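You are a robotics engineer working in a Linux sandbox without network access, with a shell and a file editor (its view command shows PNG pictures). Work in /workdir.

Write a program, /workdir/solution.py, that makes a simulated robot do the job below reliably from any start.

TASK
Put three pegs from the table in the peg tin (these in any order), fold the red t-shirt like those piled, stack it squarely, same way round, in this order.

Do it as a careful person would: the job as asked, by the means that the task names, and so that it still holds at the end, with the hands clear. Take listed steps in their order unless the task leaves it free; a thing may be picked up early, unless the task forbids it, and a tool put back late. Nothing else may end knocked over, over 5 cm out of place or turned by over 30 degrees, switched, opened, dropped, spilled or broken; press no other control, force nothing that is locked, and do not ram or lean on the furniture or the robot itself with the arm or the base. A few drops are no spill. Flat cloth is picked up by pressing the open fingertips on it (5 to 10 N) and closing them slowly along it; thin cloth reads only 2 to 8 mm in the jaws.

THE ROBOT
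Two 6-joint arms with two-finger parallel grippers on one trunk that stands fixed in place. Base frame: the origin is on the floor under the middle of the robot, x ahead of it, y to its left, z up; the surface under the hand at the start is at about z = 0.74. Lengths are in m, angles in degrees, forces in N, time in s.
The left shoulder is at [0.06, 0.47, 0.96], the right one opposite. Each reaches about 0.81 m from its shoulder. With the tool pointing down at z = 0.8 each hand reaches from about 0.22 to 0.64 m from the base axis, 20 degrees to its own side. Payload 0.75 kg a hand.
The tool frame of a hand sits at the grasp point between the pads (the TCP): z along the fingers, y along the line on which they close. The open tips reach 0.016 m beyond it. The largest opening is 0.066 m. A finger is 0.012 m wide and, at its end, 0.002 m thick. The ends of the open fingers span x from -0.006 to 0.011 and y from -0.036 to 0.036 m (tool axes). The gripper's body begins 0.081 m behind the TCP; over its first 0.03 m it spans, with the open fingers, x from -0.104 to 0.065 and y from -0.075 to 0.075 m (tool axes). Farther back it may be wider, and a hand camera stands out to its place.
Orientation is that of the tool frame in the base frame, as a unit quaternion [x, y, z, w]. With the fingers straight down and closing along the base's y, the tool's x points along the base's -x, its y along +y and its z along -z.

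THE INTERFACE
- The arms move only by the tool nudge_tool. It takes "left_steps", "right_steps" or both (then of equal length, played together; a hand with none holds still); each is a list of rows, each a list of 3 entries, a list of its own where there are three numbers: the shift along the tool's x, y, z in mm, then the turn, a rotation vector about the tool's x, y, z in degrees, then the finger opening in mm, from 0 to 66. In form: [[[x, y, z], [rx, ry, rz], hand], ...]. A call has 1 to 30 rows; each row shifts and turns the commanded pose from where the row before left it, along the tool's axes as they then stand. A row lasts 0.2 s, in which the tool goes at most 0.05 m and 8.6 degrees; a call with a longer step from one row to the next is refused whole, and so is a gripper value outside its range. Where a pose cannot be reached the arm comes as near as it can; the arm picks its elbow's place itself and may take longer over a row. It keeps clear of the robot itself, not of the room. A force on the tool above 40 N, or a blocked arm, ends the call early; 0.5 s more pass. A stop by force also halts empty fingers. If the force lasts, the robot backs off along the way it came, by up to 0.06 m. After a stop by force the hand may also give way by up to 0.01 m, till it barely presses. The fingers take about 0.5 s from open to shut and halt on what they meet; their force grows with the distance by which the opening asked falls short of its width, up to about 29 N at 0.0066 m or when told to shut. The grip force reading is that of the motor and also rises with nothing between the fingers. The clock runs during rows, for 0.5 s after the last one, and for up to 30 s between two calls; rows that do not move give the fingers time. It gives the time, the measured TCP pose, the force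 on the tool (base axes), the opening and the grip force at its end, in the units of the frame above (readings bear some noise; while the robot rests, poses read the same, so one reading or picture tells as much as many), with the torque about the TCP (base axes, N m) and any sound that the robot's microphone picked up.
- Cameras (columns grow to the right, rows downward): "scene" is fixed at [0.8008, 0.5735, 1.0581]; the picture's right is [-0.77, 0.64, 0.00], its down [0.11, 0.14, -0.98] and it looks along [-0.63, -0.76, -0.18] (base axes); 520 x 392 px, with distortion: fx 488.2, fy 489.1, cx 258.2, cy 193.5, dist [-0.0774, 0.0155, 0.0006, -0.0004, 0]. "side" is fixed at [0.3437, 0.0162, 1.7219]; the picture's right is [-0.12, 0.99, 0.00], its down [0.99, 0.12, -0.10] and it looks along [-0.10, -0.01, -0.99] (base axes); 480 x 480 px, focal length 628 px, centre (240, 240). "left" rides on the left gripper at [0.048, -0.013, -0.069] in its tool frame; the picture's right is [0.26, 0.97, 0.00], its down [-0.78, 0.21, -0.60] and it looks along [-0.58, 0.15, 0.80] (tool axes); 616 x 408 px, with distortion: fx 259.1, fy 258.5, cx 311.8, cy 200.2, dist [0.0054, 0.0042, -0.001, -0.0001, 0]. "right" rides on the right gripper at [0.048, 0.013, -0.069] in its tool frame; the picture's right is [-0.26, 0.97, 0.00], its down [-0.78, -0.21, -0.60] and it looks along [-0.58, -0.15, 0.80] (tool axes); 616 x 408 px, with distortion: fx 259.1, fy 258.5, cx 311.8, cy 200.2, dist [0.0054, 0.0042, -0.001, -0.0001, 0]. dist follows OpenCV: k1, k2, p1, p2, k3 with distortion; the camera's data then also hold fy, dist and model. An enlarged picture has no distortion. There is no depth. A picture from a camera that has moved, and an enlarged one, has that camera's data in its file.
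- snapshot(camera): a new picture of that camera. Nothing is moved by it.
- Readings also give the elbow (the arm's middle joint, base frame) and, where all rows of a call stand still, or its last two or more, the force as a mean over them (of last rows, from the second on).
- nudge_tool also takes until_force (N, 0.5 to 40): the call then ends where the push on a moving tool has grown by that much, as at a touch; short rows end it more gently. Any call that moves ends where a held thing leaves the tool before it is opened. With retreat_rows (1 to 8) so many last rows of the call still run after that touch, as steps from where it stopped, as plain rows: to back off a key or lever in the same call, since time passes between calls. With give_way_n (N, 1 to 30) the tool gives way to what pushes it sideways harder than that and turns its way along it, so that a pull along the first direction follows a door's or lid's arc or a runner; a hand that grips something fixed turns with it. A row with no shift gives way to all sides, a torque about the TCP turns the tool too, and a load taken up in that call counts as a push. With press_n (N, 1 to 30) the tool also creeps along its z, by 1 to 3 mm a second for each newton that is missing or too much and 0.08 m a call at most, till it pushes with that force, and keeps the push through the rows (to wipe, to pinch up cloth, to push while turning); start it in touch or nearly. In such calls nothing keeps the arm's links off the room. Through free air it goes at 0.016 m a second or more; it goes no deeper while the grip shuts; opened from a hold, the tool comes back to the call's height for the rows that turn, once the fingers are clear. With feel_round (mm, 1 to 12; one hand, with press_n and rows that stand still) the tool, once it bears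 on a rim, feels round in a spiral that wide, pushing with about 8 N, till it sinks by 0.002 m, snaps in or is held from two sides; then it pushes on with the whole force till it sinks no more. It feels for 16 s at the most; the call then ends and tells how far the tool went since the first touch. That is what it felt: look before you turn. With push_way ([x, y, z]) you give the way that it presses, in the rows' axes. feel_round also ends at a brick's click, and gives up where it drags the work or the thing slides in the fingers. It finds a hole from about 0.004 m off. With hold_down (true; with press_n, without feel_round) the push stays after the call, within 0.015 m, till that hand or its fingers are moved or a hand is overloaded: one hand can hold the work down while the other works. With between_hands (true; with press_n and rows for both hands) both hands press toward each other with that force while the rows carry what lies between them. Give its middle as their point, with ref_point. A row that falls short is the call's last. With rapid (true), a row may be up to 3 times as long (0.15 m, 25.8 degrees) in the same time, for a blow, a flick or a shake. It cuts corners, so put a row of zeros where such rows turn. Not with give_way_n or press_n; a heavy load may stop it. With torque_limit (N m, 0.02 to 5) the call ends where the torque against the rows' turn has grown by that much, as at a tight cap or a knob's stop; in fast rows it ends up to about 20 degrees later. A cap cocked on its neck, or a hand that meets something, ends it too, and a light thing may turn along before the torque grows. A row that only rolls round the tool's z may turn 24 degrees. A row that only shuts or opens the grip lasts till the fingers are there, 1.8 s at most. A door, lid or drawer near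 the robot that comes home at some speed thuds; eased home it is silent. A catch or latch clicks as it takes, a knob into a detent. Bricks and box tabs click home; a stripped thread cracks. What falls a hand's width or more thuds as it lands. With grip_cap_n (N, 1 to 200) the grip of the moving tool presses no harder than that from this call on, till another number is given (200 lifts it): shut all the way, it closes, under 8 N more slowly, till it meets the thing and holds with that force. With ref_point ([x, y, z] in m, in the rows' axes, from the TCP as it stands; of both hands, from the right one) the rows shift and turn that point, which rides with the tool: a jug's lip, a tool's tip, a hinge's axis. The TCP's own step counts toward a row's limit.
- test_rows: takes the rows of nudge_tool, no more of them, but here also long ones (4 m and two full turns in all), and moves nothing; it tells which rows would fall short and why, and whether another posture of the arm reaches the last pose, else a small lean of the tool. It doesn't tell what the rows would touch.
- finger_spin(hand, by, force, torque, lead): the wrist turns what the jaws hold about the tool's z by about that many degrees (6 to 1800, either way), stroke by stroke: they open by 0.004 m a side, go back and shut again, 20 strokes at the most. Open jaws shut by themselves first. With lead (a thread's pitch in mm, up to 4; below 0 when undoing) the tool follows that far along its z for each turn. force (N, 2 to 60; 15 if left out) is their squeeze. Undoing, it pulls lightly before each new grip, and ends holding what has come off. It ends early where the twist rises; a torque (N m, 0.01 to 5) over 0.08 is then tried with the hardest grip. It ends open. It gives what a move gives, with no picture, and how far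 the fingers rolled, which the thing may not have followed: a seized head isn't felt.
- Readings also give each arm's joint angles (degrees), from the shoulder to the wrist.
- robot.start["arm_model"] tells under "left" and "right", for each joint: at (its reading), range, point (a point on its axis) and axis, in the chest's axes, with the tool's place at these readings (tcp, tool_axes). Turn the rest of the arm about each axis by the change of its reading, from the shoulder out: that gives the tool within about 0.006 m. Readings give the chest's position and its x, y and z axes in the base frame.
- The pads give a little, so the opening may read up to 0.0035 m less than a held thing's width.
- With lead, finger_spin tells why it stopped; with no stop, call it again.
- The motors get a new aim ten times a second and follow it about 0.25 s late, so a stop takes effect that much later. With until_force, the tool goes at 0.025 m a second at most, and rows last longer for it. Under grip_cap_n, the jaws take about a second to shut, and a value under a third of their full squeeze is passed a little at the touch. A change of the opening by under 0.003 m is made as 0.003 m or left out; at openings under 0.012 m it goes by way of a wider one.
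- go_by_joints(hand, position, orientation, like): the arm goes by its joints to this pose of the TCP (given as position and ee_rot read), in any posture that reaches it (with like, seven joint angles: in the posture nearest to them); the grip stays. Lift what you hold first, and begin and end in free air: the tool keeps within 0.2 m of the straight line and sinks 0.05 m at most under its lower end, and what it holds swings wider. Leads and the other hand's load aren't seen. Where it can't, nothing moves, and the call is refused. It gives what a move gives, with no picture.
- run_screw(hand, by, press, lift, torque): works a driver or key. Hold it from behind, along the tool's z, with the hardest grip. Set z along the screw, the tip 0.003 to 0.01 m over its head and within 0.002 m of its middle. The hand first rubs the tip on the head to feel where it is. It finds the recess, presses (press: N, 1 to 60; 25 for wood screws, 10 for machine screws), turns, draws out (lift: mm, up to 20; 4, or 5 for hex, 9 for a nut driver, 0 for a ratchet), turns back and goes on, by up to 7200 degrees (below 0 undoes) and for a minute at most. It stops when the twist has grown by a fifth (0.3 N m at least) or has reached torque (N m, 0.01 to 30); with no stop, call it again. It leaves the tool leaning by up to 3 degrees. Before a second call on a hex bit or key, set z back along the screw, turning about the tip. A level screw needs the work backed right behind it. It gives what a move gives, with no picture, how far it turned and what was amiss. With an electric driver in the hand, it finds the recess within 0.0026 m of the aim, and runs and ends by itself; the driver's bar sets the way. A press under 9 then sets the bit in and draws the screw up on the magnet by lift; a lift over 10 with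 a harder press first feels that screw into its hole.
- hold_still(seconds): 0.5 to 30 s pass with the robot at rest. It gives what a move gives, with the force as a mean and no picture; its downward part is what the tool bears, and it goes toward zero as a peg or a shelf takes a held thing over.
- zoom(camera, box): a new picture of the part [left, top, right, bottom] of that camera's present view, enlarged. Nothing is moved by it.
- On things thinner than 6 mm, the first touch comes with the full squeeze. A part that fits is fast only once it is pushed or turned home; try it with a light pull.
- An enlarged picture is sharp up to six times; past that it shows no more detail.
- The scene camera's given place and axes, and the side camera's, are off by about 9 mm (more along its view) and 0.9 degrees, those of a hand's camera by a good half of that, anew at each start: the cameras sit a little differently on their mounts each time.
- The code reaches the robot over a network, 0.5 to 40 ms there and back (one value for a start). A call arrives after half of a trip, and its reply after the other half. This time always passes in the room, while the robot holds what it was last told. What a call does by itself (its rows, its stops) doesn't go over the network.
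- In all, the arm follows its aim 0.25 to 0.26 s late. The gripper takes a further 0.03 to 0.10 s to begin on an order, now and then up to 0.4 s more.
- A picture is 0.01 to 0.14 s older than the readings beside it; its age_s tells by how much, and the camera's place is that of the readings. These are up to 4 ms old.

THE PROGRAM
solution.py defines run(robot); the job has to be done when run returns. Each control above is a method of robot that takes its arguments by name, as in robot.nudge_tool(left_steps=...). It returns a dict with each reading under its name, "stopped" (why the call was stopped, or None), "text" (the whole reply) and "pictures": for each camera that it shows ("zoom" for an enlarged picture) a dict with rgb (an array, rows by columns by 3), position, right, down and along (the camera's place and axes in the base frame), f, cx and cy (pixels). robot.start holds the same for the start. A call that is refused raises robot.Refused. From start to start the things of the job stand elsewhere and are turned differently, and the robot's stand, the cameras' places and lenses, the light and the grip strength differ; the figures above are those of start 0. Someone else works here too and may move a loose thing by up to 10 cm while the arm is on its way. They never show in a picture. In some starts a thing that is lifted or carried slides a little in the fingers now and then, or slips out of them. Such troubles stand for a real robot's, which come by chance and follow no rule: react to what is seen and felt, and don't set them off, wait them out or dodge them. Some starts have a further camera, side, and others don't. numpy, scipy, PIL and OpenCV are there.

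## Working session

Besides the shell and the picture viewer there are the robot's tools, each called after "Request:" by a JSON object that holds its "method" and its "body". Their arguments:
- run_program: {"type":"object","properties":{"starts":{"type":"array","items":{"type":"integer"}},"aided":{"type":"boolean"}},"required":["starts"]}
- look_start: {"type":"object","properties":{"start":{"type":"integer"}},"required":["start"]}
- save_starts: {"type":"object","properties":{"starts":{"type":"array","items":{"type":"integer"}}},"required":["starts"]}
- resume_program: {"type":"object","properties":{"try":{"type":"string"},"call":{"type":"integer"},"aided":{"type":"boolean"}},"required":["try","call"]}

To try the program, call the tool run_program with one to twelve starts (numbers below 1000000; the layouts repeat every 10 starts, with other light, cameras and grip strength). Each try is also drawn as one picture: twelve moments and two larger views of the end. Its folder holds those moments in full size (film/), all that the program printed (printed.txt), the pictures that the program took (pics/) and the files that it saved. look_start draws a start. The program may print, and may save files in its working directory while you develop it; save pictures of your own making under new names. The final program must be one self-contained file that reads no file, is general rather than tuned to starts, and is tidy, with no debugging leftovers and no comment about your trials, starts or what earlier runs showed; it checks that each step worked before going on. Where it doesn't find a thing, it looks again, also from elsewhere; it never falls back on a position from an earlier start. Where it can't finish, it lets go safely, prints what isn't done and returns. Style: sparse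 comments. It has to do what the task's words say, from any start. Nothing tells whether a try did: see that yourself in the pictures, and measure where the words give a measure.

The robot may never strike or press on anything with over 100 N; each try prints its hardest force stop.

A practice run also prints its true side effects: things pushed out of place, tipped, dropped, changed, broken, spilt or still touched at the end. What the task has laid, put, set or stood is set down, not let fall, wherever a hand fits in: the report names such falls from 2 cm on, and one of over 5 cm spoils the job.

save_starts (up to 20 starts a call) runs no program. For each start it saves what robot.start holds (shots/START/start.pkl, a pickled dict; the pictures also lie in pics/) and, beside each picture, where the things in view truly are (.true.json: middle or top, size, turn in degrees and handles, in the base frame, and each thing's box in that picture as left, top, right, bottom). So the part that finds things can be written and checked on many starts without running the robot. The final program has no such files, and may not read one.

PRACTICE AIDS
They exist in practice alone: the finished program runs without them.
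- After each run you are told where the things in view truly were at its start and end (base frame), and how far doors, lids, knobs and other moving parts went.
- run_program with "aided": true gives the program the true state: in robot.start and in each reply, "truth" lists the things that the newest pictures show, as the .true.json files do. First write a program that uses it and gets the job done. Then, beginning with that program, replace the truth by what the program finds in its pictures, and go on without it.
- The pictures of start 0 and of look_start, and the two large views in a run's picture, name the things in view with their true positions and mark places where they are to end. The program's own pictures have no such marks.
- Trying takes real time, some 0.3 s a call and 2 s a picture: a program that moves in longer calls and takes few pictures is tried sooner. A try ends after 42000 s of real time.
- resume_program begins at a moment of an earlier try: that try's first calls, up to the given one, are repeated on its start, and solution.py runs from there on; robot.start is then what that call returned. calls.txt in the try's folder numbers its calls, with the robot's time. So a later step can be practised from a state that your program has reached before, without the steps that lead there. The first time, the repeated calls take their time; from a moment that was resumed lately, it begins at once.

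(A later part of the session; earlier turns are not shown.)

```bash
cd /workdir; cat src/a_core.py
```

```text
"""Puts the pegs in the tin, then folds the red t-shirt and stacks it on the pile.

A pose is [x, y, z, yaw, lean_x, lean_y] of the point between the fingertips. With yaw 0 the
fingers close along y; the lean (degrees) is the way they point off the vertical.
A place is [x, y, angle] of a thing on the table.
"""
from itertools import combinations

import cv2
import numpy as np
from scipy import ndimage
from scipy.optimize import minimize
from scipy.spatial.distance import cdist
from scipy.spatial.transform import Rotation

HANDS = ("left", "right")
SIDE = {"left": 1, "right": -1}
TABLE = 0.74
TIP = np.array([0.002, 0.0, 0.016])
DOWN = np.diag([-1.0, 1.0, -1.0])
UP = np.array([0.0, 0.0, 1.0, 0.0, 0.0, 0.0])
OPEN = 66.0
BASE_EDGE = 0.245


class GiveUp(Exception):
    pass


def norm(v):
    return np.linalg.norm(v, axis=-1)


def unit(v):
    return v / norm(v)


def way(degrees):
    return np.stack([np.cos(np.radians(degrees)), np.sin(np.radians(degrees))], -1)


def bearing(v):
    return np.degrees(np.arctan2(v[..., 1], v[..., 0]))


def wrap(angle, about=0.0, period=360.0):
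    return (angle - about + period / 2) % period - period / 2 + about


def spin(vector):
    return cv2.Rodrigues(np.asarray(vector, float))[0]


def to_table(place, points):
    c, s = way(place[2])
    return np.asarray(points, float) @ [[c, s], [-s, c]] + place[:2]


def to_thing(place, points):
    c, s = way(place[2])
    return (np.asarray(points, float) - place[:2]) @ [[c, -s], [s, c]]


def pose(xy, z, yaw, lean=0.0, toward=None):
    return np.r_[xy[0], xy[1], z, yaw, lean * way(yaw if toward is None else toward)]


def raised(p, z):
    return np.r_[p[:2], z, p[3:]]


def frame(p):
    """The TCP and the tool's axes for a pose."""
    axes = spin(np.radians([p[5], -p[4], 0])) @ spin([0, 0, np.radians(p[3])]) @ DOWN
    return p[:3] - axes @ TIP, axes


def base_lean(p):
    """How far ahead a hand may lean at that pose before its body meets the robot's base."""
    room = p[0] - BASE_EDGE - 0.015 * abs(way(p[3])[1]) + 0.35 * max(p[2] - 0.75, 0) + max(p[2] - 0.87, 0)
    return np.degrees(np.arcsin(np.clip(room / 0.1, -0.6, 1)))


def hand_body(p):
    """Points in the body of a hand at that pose: its fingers' rail, and its cameras."""
    rail = np.mgrid[-0.03:0.03:3j, -0.075:0.075:7j, -0.14:-0.08:3j].reshape(3, -1)
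    cameras = np.mgrid[-0.104:0.065:8j, -0.025:0.025:3j, -0.14:-0.08:3j].reshape(3, -1)
    tcp, axes = frame(p)
    return tcp + np.c_[rail, cameras].T @ axes.T


def hand_gap(first, second):
    return cdist(hand_body(first), hand_body(second)).min()


def off_table(p):
    return hand_body(raised(p, max(p[2], TABLE)))[:, 2].min() > TABLE + 0.004


# ---------------------------------------------------------------- arms

class Arm:
    """An arm's geometry, with the offsets of its six joints and of its camera's mount."""

    def __init__(self, name, start):
        model = start["arm_model"][name]
        points = np.array(model["point"])
        self.shoulder = points[1] + start["chest position"]
        self.upper = norm(points[3] - points[1])
        self.fore = norm(points[5] - points[3])
        self.hand = norm(model["tcp"] - points[5])
        self.offsets = np.zeros(12)

    def heading(self, xy):
        return bearing(np.asarray(xy)[..., :2] - self.shoulder[:2])

    def radius(self, xy):
        return norm(np.asarray(xy)[..., :2] - self.shoulder[:2])

    def joints(self, tcp, axes):
        """A point on each joint's axis, and the axes."""
        wrist = tcp - self.hand * axes[:, 2]
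        reach = wrist - self.shoulder
        across = unit(np.cross([0, 0, 1], reach))
        cosine = (self.upper ** 2 + reach @ reach - self.fore ** 2) / (2 * self.upper * norm(reach))
        elbow = self.shoulder + self.upper * spin(-across * np.arccos(min(cosine, 1))) @ unit(reach)
        fore = unit(wrist - elbow)
        bend = np.cross(fore, axes[:, 2])
        bend = unit(bend * np.sign(bend @ across) + 0.02 * across)
        return (np.array([self.shoulder, self.shoulder, elbow, wrist, wrist, wrist]),
                np.array([[0, 0, 1], across, across, fore, bend, axes[:, 2]]))

    def bend(self, tcp, axes, sign=1):
        """The turn and shift that take the hand from as read to as it is (or back, with -1)."""
        turn, shift = np.eye(3), np.zeros(3)
        for point, axis, angle in zip(*self.joints(tcp, axes), sign * self.offsets):
            step = spin(axis * angle)
            turn, shift = turn @ step, turn @ (point - step @ point) + shift
        return turn, shift

    def command(self, p):
        tcp, axes = frame(p)
        turn, shift = self.bend(tcp, axes, -1)
        return turn @ tcp + shift, turn @ axes

    def true_pose(self, tcp, axes):
        turn, shift = self.bend(tcp, axes)
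        tcp, axes = turn @ tcp + shift, turn @ axes
        lean = np.degrees(np.arccos(min(-axes[2, 2], 1))) * way(bearing(axes[:, 2]))
        upright = spin(np.radians([-lean[1], lean[0], 0])) @ axes
        yaw = wrap(bearing(-upright[:, 0]), self.heading(tcp - self.hand * axes[:, 2]))
        return np.r_[tcp + axes @ TIP, yaw, lean]

    def reaches(self, p, margin=0.008):
        tcp, axes = self.command(p)
        (_, _, elbow, wrist, _, _), (_, _, _, fore, bend, along) = self.joints(tcp, axes)
        return (norm(wrist - self.shoulder) < self.upper + self.fore - 0.002 - margin
                and elbow[2] - self.shoulder[2] > self.upper * np.cos(np.radians(79))
                and fore @ along > np.cos(np.radians(122))
                and bend @ axes[:, 1] > np.cos(np.radians(166))
                and abs(p[3] - self.heading(wrist)) < 170)

    def leaning(self, xy, z, yaw, least=0, most=46, toward=None):
        """The most upright pose there that is in reach, or None."""
        poses = (pose(xy, z, yaw, lean, toward) for lean in range(int(least), most, 2))
        return next((p for p in poses if self.reaches(p - 0.012 * UP, 0.014)), None)

    def eased(self, p):
        """The pose, leant and drawn in as far as is needed to reach it and to keep off the robot's base."""
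        p, out = np.r_[p[:4], min(p[4], base_lean(p)), p[5]], way(self.heading(p))
        leant = (p + np.r_[-short * out, 0, 0, lean * out]
                 for short in (0, 0.006, 0.012, 0.02, 0.03) for lean in range(0, 90, 2))
        return next((q for q in leant if self.reaches(q) and off_table(q)), p)

    def stance(self, wish, slack=0):
        """The pose in reach that is most like the one wished for, with the fingertips nearly level."""
        turn, ahead, aside = np.mgrid[-slack:slack + 1:10, -48:49:3, -30:31:3].reshape(3, -1)
        yaw = wish[3] + turn
        lean = ahead[:, None] * way(yaw) + aside[:, None] * way(yaw + 90)
        poses = np.c_[np.tile(wish[:3], (len(yaw), 1)), yaw, lean]
        wrists = wish[:2] - 0.2 * np.radians(lean)
        for k in np.argsort(0.4 * abs(turn) + norm(lean - wish[4:]) + 1.5 * abs(aside), kind="stable"):
            if (self.radius(wrists[k]) < self.upper + self.fore + 0.01 and lean[k, 0] <= base_lean(poses[k])
                    and self.reaches(poses[k] - 0.01 * UP, 0.012)):
                return poses[k]
        return self.eased(wish)


def leg(poses=None, grip=None, speed=0.22, rows=1):
    """A part of a move: the poses and openings to end with, by hand."""
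    return poses or {}, grip or {}, speed, rows


class Body:
    """Moves the hands between true poses and takes their pictures."""

    def __init__(self, robot):
        self.robot = robot
        self.now = robot.start
        self.arm = {h: Arm(h, robot.start) for h in HANDS}
        self.sent = {h: self.reading(h) for h in HANDS}
        self.grip = {h: OPEN for h in HANDS}

    def reading(self, hand):
        return (np.array(self.now[hand + "_position"]),
                Rotation.from_quat(self.now[hand + "_ee_rot"]).as_matrix())

    def at(self, hand):
        return self.arm[hand].true_pose(*self.reading(hand))

    def aim(self, hand):
        return self.arm[hand].true_pose(*self.sent[hand])

    def width(self, hand):
        return self.now[hand + "_gripper_width"]

    def lag(self, hand):
        """What must be added to a pose to make up for the joints' friction, going on as last moved."""
        return np.r_[np.clip((self.aim(hand) - self.at(hand))[:3], -0.025, 0.025), 0, 0, 0]

    def plan(self, legs, stride=1):
        """For each hand that moves, its rows, each with the command that it ends at."""
        hands = [h for h in HANDS if any(h in poses or h in grip for poses, grip, _, _ in legs)]
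        aim = {h: self.aim(h) for h in hands}
        sent, opening = dict(self.sent), dict(self.grip)
        plan = {h: [] for h in hands}
        for poses, grip, speed, count in legs:
            goal = {h: self.arm[h].eased(poses[h]) if h in poses else aim[h] for h in hands}
            for h in hands:
                change = goal[h] - aim[h]
                count = max(count, norm(change[:3]) / (0.2 * speed * stride))
                count = max(count, norm(change[3:]) / (7.8 * stride))
            count = int(np.ceil(count))
            for h in hands:
                widths = np.linspace(opening[h], grip.get(h, opening[h]), count + 1)
                for p, width in zip(np.linspace(aim[h], goal[h], count + 1)[1:], widths[1:]):
                    (was, axes), (tcp, new) = sent[h], self.arm[h].command(p)
                    shift = 1000 * (tcp - was) @ axes
                    turn = np.degrees(Rotation.from_matrix(axes.T @ new).as_rotvec())
                    if stride == 1:
                        shift *= min(1, 49.5 / (norm(shift) + 1e-9))
                        turn *= min(1, 8.5 / (norm(turn) + 1e-9))
                    sent[h] = was + axes @ shift / 1000, axes @ spin(np.radians(turn))
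                    plan[h].append(([shift.tolist(), turn.tolist(), float(width)], sent[h]))
                aim[h], opening[h] = goal[h], widths[-1]
        return plan

    def can(self, *legs):
        rows = {h + "_steps": [row for row, _ in rows][:30] for h, rows in self.plan(legs, 4).items()}
        try:
            return "fall short" not in self.robot.test_rows(**rows)["text"]
        except self.robot.Refused:
            return False

    def move(self, *legs, **options):
        """Plays the legs; False if the move was stopped or fell short."""
        plan = self.plan(legs)
        for first in range(0, len(next(iter(plan.values()))), 30):
            part = {h: rows[first:first + 30] for h, rows in plan.items()}
            try:
                self.now = self.robot.nudge_tool(
                    **{h + "_steps": [row for row, _ in rows] for h, rows in part.items()}, **options)
            except self.robot.Refused:
                return False
            arrived = not self.now["stopped"] and "out of reach" not in self.now["text"]
            for h, rows in part.items():
                (_, _, self.grip[h]), self.sent[h] = rows[-1]
                (tcp, axes), (aim, wanted) = self.reading(h), self.sent[h]
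                arrived &= norm(tcp - aim) < 0.06 and np.trace(axes.T @ wanted) > 2.97
            if not arrived:
                for h in part:
                    self.sent[h] = self.reading(h)
                    if self.width(h) > 0.025:
                        self.grip[h] = min(1000 * self.width(h), OPEN)
                return False
        return True

    def detour(self, starts, goals):
        """Poses to go by where the hands would else pass too near each other, or None."""
        pairs = np.linspace([starts[h] for h in HANDS], [goals[h] for h in HANDS], 9)[1:-1]
        left, right = min(pairs, key=lambda pair: hand_gap(*pair))
        if hand_gap(left, right) > 0.04:
            return None
        for gap in np.arange(0.015, 0.1, 0.015):
            apart = np.r_[gap * unit((left - right)[:2]), 0, 0, 0, 0]
            if hand_gap(left + apart, right - apart) > 0.06:
                break
        return {"left": left + apart, "right": right - apart}

    def travel(self, poses, grip=None, height=TABLE + 0.1):
        """Goes to the poses, keeping the fingertips above that height on the way."""
        starts = {h: raised(self.aim(h), max(height * (h in poses), self.aim(h)[2])) for h in HANDS}
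        goals = {h: raised(p, max(height, p[2])) for h, p in poses.items()}
        legs = []
        if any(self.aim(h)[2] < height - 0.01 for h in poses):
            legs.append(leg({h: starts[h] for h in poses}))
        via = self.detour(starts, {**starts, **goals})
        if via:
            legs.append(leg(via))
        legs.append(leg({**starts, **goals} if via else goals, grip))
        if any(p[2] < height for p in poses.values()):
            legs.append(leg(poses))
        return self.move(*legs)

    def look(self, hands=HANDS):
        return [View(self.robot.snapshot(camera=h)["pictures"][h], self.arm[h], self.reading(h))
                for h in hands]
```

```bash
cd /workdir; cat src/c_pegs.py
```

```text
# ---------------------------------------------------------------- the table's things

TOUR = [{"left": (0.26, 0.15, 1.07, 0, -8), "right": (0.26, -0.15, 1.07, 0, -8)},
        {"left": (0.33, 0.28, 1.00, -65, 0), "right": (0.30, -0.42, 1.04, 0, -15)},
        {"left": (0.47, 0.16, 1.00, -90, 5), "right": (0.46, -0.36, 1.03, 60, 0)},
        {"left": (0.42, 0.12, 0.95, -30, 0), "right": (0.40, -0.20, 1.00, -45, 0)},
        {"left": (0.30, 0.24, 1.08, -30, -12), "right": (0.42, -0.26, 1.03, 15, -18)}]
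OVERVIEW = {"left": (0.27, 0.11, 1.07, 0, -8), "right": (0.27, -0.23, 1.07, 0, -8)}


class Room:
    """The robot and what it knows of the table."""

    def __init__(self, robot):
        self.body = Body(robot)
        self.table = self.pile = self.pile_home = self.tin = self.tin_view = self.tin_home = None
        self.pegs = []
        self.skew = np.zeros(3)

    def survey(self):
        body = self.body
        body.move(leg(grip=dict.fromkeys(HANDS, OPEN), rows=2))
        views = body.look()
        for shift in (0, 0.06, -0.03):
            for stop in TOUR:
                body.move(leg({h: pose((x + shift, y), z - abs(shift), yaw, lean)
                               for h, (x, y, z, yaw, lean) in stop.items()}, dict.fromkeys(HANDS, OPEN)))
                views += body.look()
            if calibrate(list(body.arm.values()), views):
                self.table = find_table(views)
                self.pile = find_pile(views, self.table)
                self.tin = find_tin(views, self.table)
                if self.pile is not None and self.tin is not None:
                    self.pegs = find_pegs(views, self.tin, self.free())
                    return
            views = views[-4:]
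        raise GiveUp("the tin and the pile weren't found")

    def free(self):
        return self.table & ~grow(self.pile.mask, 9)

    def lookout(self, hand, xy, turn=0.0):
        """A pose from which the hand's camera sees that spot between the open fingers."""
        arm = self.body.arm[hand]
        yaw = arm.heading(xy) + turn
        for back in np.arange(0.1, 0.6, 0.03):
            lean = np.clip(np.degrees(np.arctan2(back, 0.33)) - 32, -15, 20)
            p = pose(xy[:2] - back * way(yaw), TABLE + 0.28, yaw, lean)
            p[0] = max(p[0], 0.25)
            if arm.reaches(p):
                break
        return p

    def stand_by(self, xy):
        """A pose for the left hand from which it watches the right one work."""
        place = np.array([0.3 + 0.4 * max(xy[0] - 0.3, 0), max(xy[1] + 0.3, 0.17)])
        return pose(place, TABLE + 0.3, bearing(xy[:2] - place), 0)

    def look_from(self, poses):
        self.body.travel(poses, {h: OPEN for h in poses if self.body.grip[h] > 0})
        return self.body.look()

    def update_tin(self, views):
        tin = find_tin(views, self.table & (norm(SPOTS - self.tin[:2]) < 0.16))
        if tin is not None:
            self.tin = np.r_[tin[:2], wrap(tin[2], self.tin[2], 180)]
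        return tin is not None

    def seek_tin(self):
        views = []
        for turn in (0, -40, 40):
            before = self.tin
            views += self.look_from({"right": self.lookout("right", self.tin, turn), "left": self.stand_by(self.tin)})
            self.tin_view = views[-2]
            if self.update_tin(views) and (norm(self.tin[:2] - before[:2]) < 0.02 or turn):
                return views
        self.survey()
        return views

    # ------------------------------------------------------------ pegs

    def stow_pegs(self, count=3):
        self.seek_tin()
        spare = max(len(self.pegs) - count, 0)
        slots, missed, checked = [], [], False
        for _ in range(6 * count):
            if not self.pegs or len(slots) >= count and len(self.pegs) <= spare:
                if checked:
                    break
                self.seek_pegs(thorough=len(slots) < count)
                checked = True
                continue
            peg = min(self.pegs, key=lambda p: (sum(norm(p[:2] - m[:2]) < 0.03 for m in missed),
                                                -self.finger_room(p), norm(p[:2] - self.tin[:2])))
            self.pegs = [p for p in self.pegs if p is not peg]
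            held, checked = self.pick_peg(peg, self.peg_slot(slots)[0]), False
            if held is None or not self.place_peg(held, slots):
                missed.append(peg)
                self.seek_pegs()
                self.pegs = [p for p in self.pegs if sum(norm(p[:2] - m[:2]) < 0.03 for m in missed) < 4]
        return len(slots) >= count and len(self.pegs) <= spare or checked and not self.pegs and bool(missed)

    def seek_pegs(self, thorough=False):
        views = self.seek_tin()
        for stop in TOUR if thorough else [OVERVIEW]:
            views += self.look_from({h: pose((x, y), z, yaw, lean) for h, (x, y, z, yaw, lean) in stop.items()})
        self.pegs = find_pegs(views, self.tin, self.free())

    def finger_room(self, peg):
        fingers = to_table(peg, [[0, 0.02], [0, -0.02]])
        gaps = [-box_depth(to_thing(p, fingers), *PEG[:2]).max() for p in self.pegs if p is not peg]
        return min(gaps + [-box_depth(to_thing(self.tin, fingers), *TIN[:2]).max() - 0.01, 0.015])

    def peg_slot(self, taken):
        """The best pose to let a peg go in, and its place in the tin, beside those taken."""
        arm, inner = self.body.arm["right"], TIN[:2] - 0.01
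        body = lattice(PEG[0], PEG[1], 0.018)
        best = -np.inf, None, None
        for angle in range(0, 360, 15):
            yaw = wrap(self.tin[2] + angle)
            least = arm.leaning(self.tin[:2] - 0.02 * way(yaw), TIN_FLOOR + 0.01, yaw)
            if least is None or abs(wrap(yaw - arm.heading(self.tin))) > 100:
                continue
            for xy in lattice(0.048, 0.048, 0.008):
                slot = np.r_[xy, angle]
                points = to_table(slot, body)
                score = min(box_depth(points, *inner).min(), 0.012)
                for other in taken:
                    score -= 0.3 * max(box_depth(to_thing(other, points), *PEG[:2]).max() + 0.004, 0)
                    score -= 0.3 * max(0.022 - norm(other[:2] - xy), 0)
                if len(taken) < 2:
                    score += 0.15 * min(abs(to_thing(slot, [0, 0])[1]), 0.021)
                if score < best[0]:
                    continue
                p = arm.leaning(to_table(self.tin, xy), TIN_FLOOR + 0.01, yaw, norm(least[4:]))
                if p is not None:
                    lean = norm(p[4:])
                    back = 0.028 * np.tan(np.radians(lean)) + 0.01
                    fingers = to_table(slot, [[-back, 0.024], [-back, -0.024], [0.01, 0.024], [0.01, -0.024]])
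                    score += min(box_depth(fingers, *inner).min() - 0.004, 0) - 0.0002 * lean
                    if score > best[0]:
                        best = score, p, slot
        if best[1] is None:
            raise GiveUp("the tin is out of reach")
        return best[1:]

    def peg_grip(self, peg, lean):
        """A clear pose to take the peg in, leaning as nearly as may be as it will over the tin."""
        arm = self.body.arm["right"]
        yaw = wrap(peg[2], arm.heading(peg), 180)
        leans = [t * way(yaw) for t in (25, 15) if t < lean + 5] + [(0, 0)]
        for tilt in leans + [(-10, 0), (-20, 0), (-30, 0)]:
            p = np.r_[peg[:2], TABLE, yaw, tilt]
            p[4:] = arm.eased(p - [0.008, 0, 0, 0, 0, 0])[4:]
            p[2] += 0.005 + abs(to_thing([0, 0, yaw], p[4:])) @ [0.00014, 0.00022]
            lower = p - [0.008, 0, 0.01, 0, 0, 0]
            if arm.reaches(p) and self.body.can(leg({"right": raised(lower, TABLE + 0.1)}), leg({"right": lower})):
                return p
        return None

    def pick_peg(self, peg, slot):
        """Takes the peg up; gives the lean that it is held with, or None."""
        body = self.body
        if body.aim("right")[2] < TABLE + 0.09:
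            body.move(leg({"right": raised(body.aim("right"), TABLE + 0.1)}))
        grip = self.peg_grip(peg, norm(slot[4:]))
        if grip is None:
            return None
        body.travel({"right": raised(grip, TABLE + 0.07), "left": self.stand_by(self.tin)}, {"right": OPEN})
        for look in range(5):
            seen = find_pegs(body.look(["right"]), self.tin, self.free(), peg)
            if not seen or abs(wrap(seen[0][2] - grip[3], 0, 180)) > 25 or look == 4:
                return None
            peg, before = seen[0], peg
            grip = np.r_[peg[:2], grip[2], wrap(peg[2], grip[3], 180), grip[4:]]
            if look and norm(peg[:2] - before[:2]) < 0.005:
                break
            body.move(leg({"right": raised(grip, TABLE + 0.055)}, rows=2))
        grip += body.lag("right")
        arrived = body.move(leg({"right": grip + 0.024 * UP}, {"right": 36}, rows=2),
                            leg({"right": grip}, speed=0.05))
        if arrived and body.at("right")[2] < TABLE + 0.016:
            body.move(leg(grip={"right": 0}, rows=3), leg(rows=2), leg({"right": grip + 0.04 * UP}, speed=0.1))
            if 0.009 < body.width("right") < 0.026:
                return grip[4:] @ way(grip[3])
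            body.move(leg({"right": grip + 0.004 * UP}, speed=0.1))
        body.move(leg(grip={"right": 36}))
        return None

    def place_peg(self, lean, slots):
        body = self.body
        for _ in range(3):
            goal, slot = self.peg_slot(slots)
            droop = PEG[0] / 2 * np.sin(np.radians(abs(norm(goal[4:]) - lean)))
            over = raised(goal, TABLE + TIN[2] + 0.035 + droop)
            way_there = np.linspace(body.aim("right"), over, 20)
            blocked = ((box_depth(to_thing(self.tin, way_there[:, :2]), *TIN[:2]) > -0.075)
                       | (sample(distance_to(self.pile.mask), way_there[:, :2]) < 0.075))
            rise = way_there[max(blocked.argmax() - 1, 0)]
            low = max(body.aim("right")[2], TABLE + 0.04 + droop * blocked.argmax() / 20)
            body.move(leg({"right": raised(rise, low), "left": self.stand_by(self.tin)}),
                      leg({"right": raised(rise, over[2] + 0.01)}))
            if body.width("right") < 0.009 or tin_stays(self.tin_view, *body.look(["left"]), self.tin):
                break
            self.seek_tin()
        else:
            goal, slot = self.peg_slot(slots)
            over = raised(goal, over[2])
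        body.move(leg({"right": over + 0.01 * UP}), leg({"right": over - 0.012 * UP}))
        if body.width("right") < 0.009:
            body.move(leg(grip={"right": 36}))
            return False
        goal = goal + 0.7 * droop * UP + body.lag("right")
        body.move(leg({"right": goal}, speed=0.06))
        body.move(leg(grip={"right": 1000 * body.width("right") + 9}), leg(rows=1),
                  leg({"right": raised(goal, TABLE + 0.11)}, speed=0.12))
        slots.append(slot)
        return True

    # ------------------------------------------------------------ the tin

    def tin_room(self, taken):
        """For each spot, the gap that the tin would leave there to what is taken."""
        half = int(norm(TIN[:2]) / 2 / CELL) + 1
        offsets = CELL * np.moveaxis(np.mgrid[-half:half + 1, -half:half + 1], 0, -1)
        shape = box_depth(to_thing([0, 0, self.tin[2]], offsets), *TIN[:2], 0.012) > 0
        return distance_to(cv2.dilate(np.uint8(taken), np.uint8(shape)) > 0)

    def park_tin(self, area):
        """Slides the tin out of that area."""
        for _ in range(3):
            self.seek_tin()
            room = self.tin_room(area)
            if sample(room, self.tin[None, :2])[0] > 0:
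                return
            if self.tin_home is None:
                self.tin_home = self.tin
            cost = (norm(SPOTS - self.tin[:2]) + 3 * np.maximum(self.body.arm["right"].radius(SPOTS) - 0.66, 0)
                    + 30 * np.maximum(0.012 - room, 0)
                    + 10 * np.maximum(0.045 - self.tin_room(self.pile.mask), 0)
                    + 50 * np.maximum(0.02 - self.tin_room(~self.table), 0))
            self.slide_tin(np.r_[spot(np.unravel_index(cost.argmin(), cost.shape)), self.tin[2]], self.pile.mask)

    def return_tin(self):
        for _ in range(4):
            if self.tin_home is None:
                break
            views = self.seek_tin()
            turn = wrap(self.tin_home[2] - self.tin[2], 0, 180)
            if norm(self.tin[:2] - self.tin_home[:2]) < 0.02 and abs(turn) < 12:
                self.tin_home = None
            else:
                taken = self.pile.mask | outline(views, "red", self.table, TABLE + 0.02)
                self.slide_tin(np.r_[self.tin_home[:2], self.tin[2] + turn], taken)
        return self.tin_home is None

    def slide_tin(self, goal, taken):
        body, arm = self.body, self.body.arm["right"]
        room = self.tin_room(taken)

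        def route_cost(via):
            points = np.r_[np.linspace(self.tin[:2], via, 15), np.linspace(via, goal[:2], 15)]
            return (norm(via - self.tin[:2]) + norm(goal[:2] - via) + 0.1 * arm.radius(via)
                    + 20 * np.maximum(0.025 - sample(room, points), 0).mean())

        middle = (self.tin + goal) / 2
        route = [self.tin, np.r_[min(middle[:2] + lattice(0.24, 0.24, 0.02), key=route_cost), middle[2]], goal]
        grips = []
        for wall in (0, 90, 180, 270):
            out = TIN[wall % 180 // 90] / 2 - 0.002
            for along in (0, 0.015, -0.015, 0.03, -0.03):
                xy = to_table([0, 0, wall], [out, along])
                yaw = wrap(self.tin[2] + wall + 90, arm.heading(self.tin), 180) - self.tin[2]
                for lean in range(0, 42, 4):
                    poses = [pose(to_table(p, xy), TABLE + TIN[2] - 0.016, p[2] + yaw, lean) for p in route]
                    if all(arm.reaches(p) for p in poses):
                        grips.append((lean + 150 * abs(along), poses))
                        break
        if not grips:
            raise GiveUp("the tin can't be reached to move it")
        first, via, last = min(grips, key=lambda g: g[0])[1]
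        body.travel({"right": first + 0.04 * UP}, {"right": OPEN})
        before = self.tin
        if not tin_stays(self.tin_view, *body.look(["left"]), self.tin):
            return
        first = first + body.lag("right") + 0.004 * UP
        if body.move(leg({"right": first + 0.03 * UP}, {"right": 30}, rows=2), leg({"right": first}, speed=0.06)):
            body.move(leg(grip={"right": 0}, rows=3), leg(rows=2))
            if 0.001 < body.width("right") < 0.012:
                if body.move(leg({"right": via + 0.003 * UP}, speed=0.12), leg({"right": last + 0.003 * UP}, speed=0.12),
                             leg({"right": last})):
                    self.tin = goal
                else:
                    self.tin = np.r_[body.at("right")[:2] + before[:2] - first[:2], before[2]]
        body.move(leg(grip={"right": 24}), leg({"right": raised(body.aim("right"), TABLE + 0.1)}, speed=0.12))

    # ------------------------------------------------------------ the pile

    def seek_pile(self):
        """Looks where the pile stands now, by the outline of its top shirt."""
        pile, views = self.pile, []
        for turn in (-35, 35, 0):
            views += self.look_from({"right": self.lookout("right", pile.place, turn), "left": self.stand_by(pile.place)})
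            for colour, z in (("yellow", pile.z - 0.008), ("red", pile.z + 0.014)):
                mask = outline(views, colour, self.table & (norm(SPOTS - pile.place[:2]) < 0.28), z)
                if turn >= 0 and 0.6 < mask.sum() * CELL ** 2 / (pile.length * pile.width) < 1.5:
                    return pile.follow(Bundle(mask, z))
        raise GiveUp("the pile wasn't found again")

    def pile_lane(self, goal):
        """The area that the pile and the pushing hand take up on their way there."""
        corners = lattice(self.pile.length + 0.04, self.pile.width + 0.08, 0.05)
        points = np.concatenate([to_table(place, corners) for place in (self.pile.place, goal)])
        return filled(cv2.convexHull(np.float32(points))[:, 0])

    def pushes(self, places, step):
        """Pushes from the places, as rows of side, length and turn; where each ends; and its cost."""
        strokes = np.mgrid[0:360:90, step:0.58:step, -24:25:4].reshape(3, -1).T
        side, length, turn = strokes[(abs(strokes[:, 2]) <= 220 * strokes[:, 1])
                                     & ((strokes[:, 0] % 180 > 0) | (strokes[:, 1] < 0.22))].T
        xy, angle = places[..., None, :2], places[..., None, 2]
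        ends = np.concatenate([xy + length[:, None] * way(angle + side + turn / 2), (angle + turn)[..., None]], -1)
        depth = np.where(side % 180, self.pile.width, self.pile.length)[:, None] / 2
        first, last = way(angle + side), way(angle + side + turn)
        stretch = np.min([np.maximum(arm.radius(xy - (depth + back) * first), arm.radius(ends[..., :2] - (depth + back) * last))
                          for arm in self.body.arm.values() for back in (0.03, 0.09)], 0)
        awkward = ((stretch > 0.585) | ((xy - (depth + 0.03) * first)[..., 0] < BASE_EDGE)
                   | (ends[..., 0] < BASE_EDGE + 0.06))
        return np.c_[side, length, turn], ends, 0.2 + length + 0.0003 * abs(turn) / length + 10 * awkward

    def push_poses(self, start, stroke, room):
        """A hand and its poses for that push, the first just short of the pile; None if neither can."""
        pile, (side, length, turn) = self.pile, stroke
        tips = np.array([-(pile.width if side % 180 else pile.length) / 2 - 0.009, -0.009 * np.radians(turn) / length])
        places = [np.r_[start[:2] + t * length * way(start[2] + side + t * turn / 2), start[2] + side + t * turn]
                  for t in np.linspace(0, 1, 7)]
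        taken = np.r_[to_thing([0, 0, side], lattice(pile.length, pile.width, 0.03)),
                      lattice(0.03, 0.08, 0.015) + tips - [0.025, 0]]
        gaps = [sample(room, to_table(place, taken)).min() for place in places]
        if gaps[0] <= 0 or min(gaps) < min(0.008, gaps[0] - 0.002):
            return None
        route = [np.r_[to_table(place, tips - [0.02 * (k == 0), 0]), place[2]] for k, place in enumerate(places)]
        for lean in (22, 16, 28, 34, 10, 5, 0):
            for hand in HANDS[::-1]:
                arm = self.body.arm[hand]
                for roll in (0, 180):
                    roll = wrap(route[0][2] + roll, arm.heading(route[0])) - route[0][2]
                    poses = [pose(p, TABLE + 0.009, p[2] + roll, lean, p[2]) for p in route]
                    if all(arm.reaches(p) and p[4] <= base_lean(p) for p in poses):
                        return hand, poses
        return None

    def plan_push(self, start, goal, tolerance, room):
        """The first of one or two pushes that bring the pile nearer the goal: its end, hand and poses."""
        def miss(places):
            return 0.25 * np.maximum(norm((places - goal) / tolerance) - 0.6, 0)

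        strokes, ends, cost = self.pushes(start, 0.01)
        strokes, ends, cost = strokes[cost < 5], ends[cost < 5], cost[cost < 5]
        _, later, more = self.pushes(ends, 0.015)
        cost += np.minimum(miss(ends), (more + miss(later)).min(1))
        for k in np.argsort(cost)[:400]:
            push = cost[k] < miss(start) and self.push_poses(start, strokes[k], room)
            if push:
                return ends[k], *push
        return None

    def slide_pile(self, goal, tolerance, taken=False):
        """Pushes the pile to the goal with open fingertips; gives how many tolerances off it is left."""
        body, pile = self.body, self.pile
        room = distance_to(taken | (box_depth(to_thing(self.tin, SPOTS), *TIN[:2]) > 0))
        for _ in range(7):
            push = self.plan_push(pile.place - self.skew, goal - self.skew, tolerance, room)
            if push is None:
                break
            if self.pile_home is None:
                self.pile_home = pile.place
            end, hand, poses = push
            other = HANDS[hand == "left"]
            body.travel({hand: poses[0] + 0.02 * UP, other: pose((0.3, 0.3 * SIDE[other]), 1.05, 0)},
                        {hand: OPEN}, TABLE + 0.12)
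            body.move(leg({hand: poses[0] + body.lag(hand)}, speed=0.08))
            for part in (poses[1:2], poses[2:4], poses[4:]):
                if not body.move(*[leg({hand: p + body.lag(hand)}, speed=0.1) for p in part]):
                    break
            here, back = body.aim(hand), np.r_[-0.02 * unit((poses[-1] - poses[-2])[:2]), 0.01, 0, 0, 0]
            body.move(leg({hand: here + back}, speed=0.1), leg({hand: here + 2 * back + 0.09 * UP}))
            pile.place = end + self.skew
            self.seek_pile()
            self.skew[2] = np.clip(pile.place[2] - end[2], -6, 6)
        return norm((pile.place - goal) / tolerance)

    def return_pile(self):
        return self.pile_home is None or self.slide_pile(self.pile_home, np.array([0.015, 0.015, 9])) < 2.5
```

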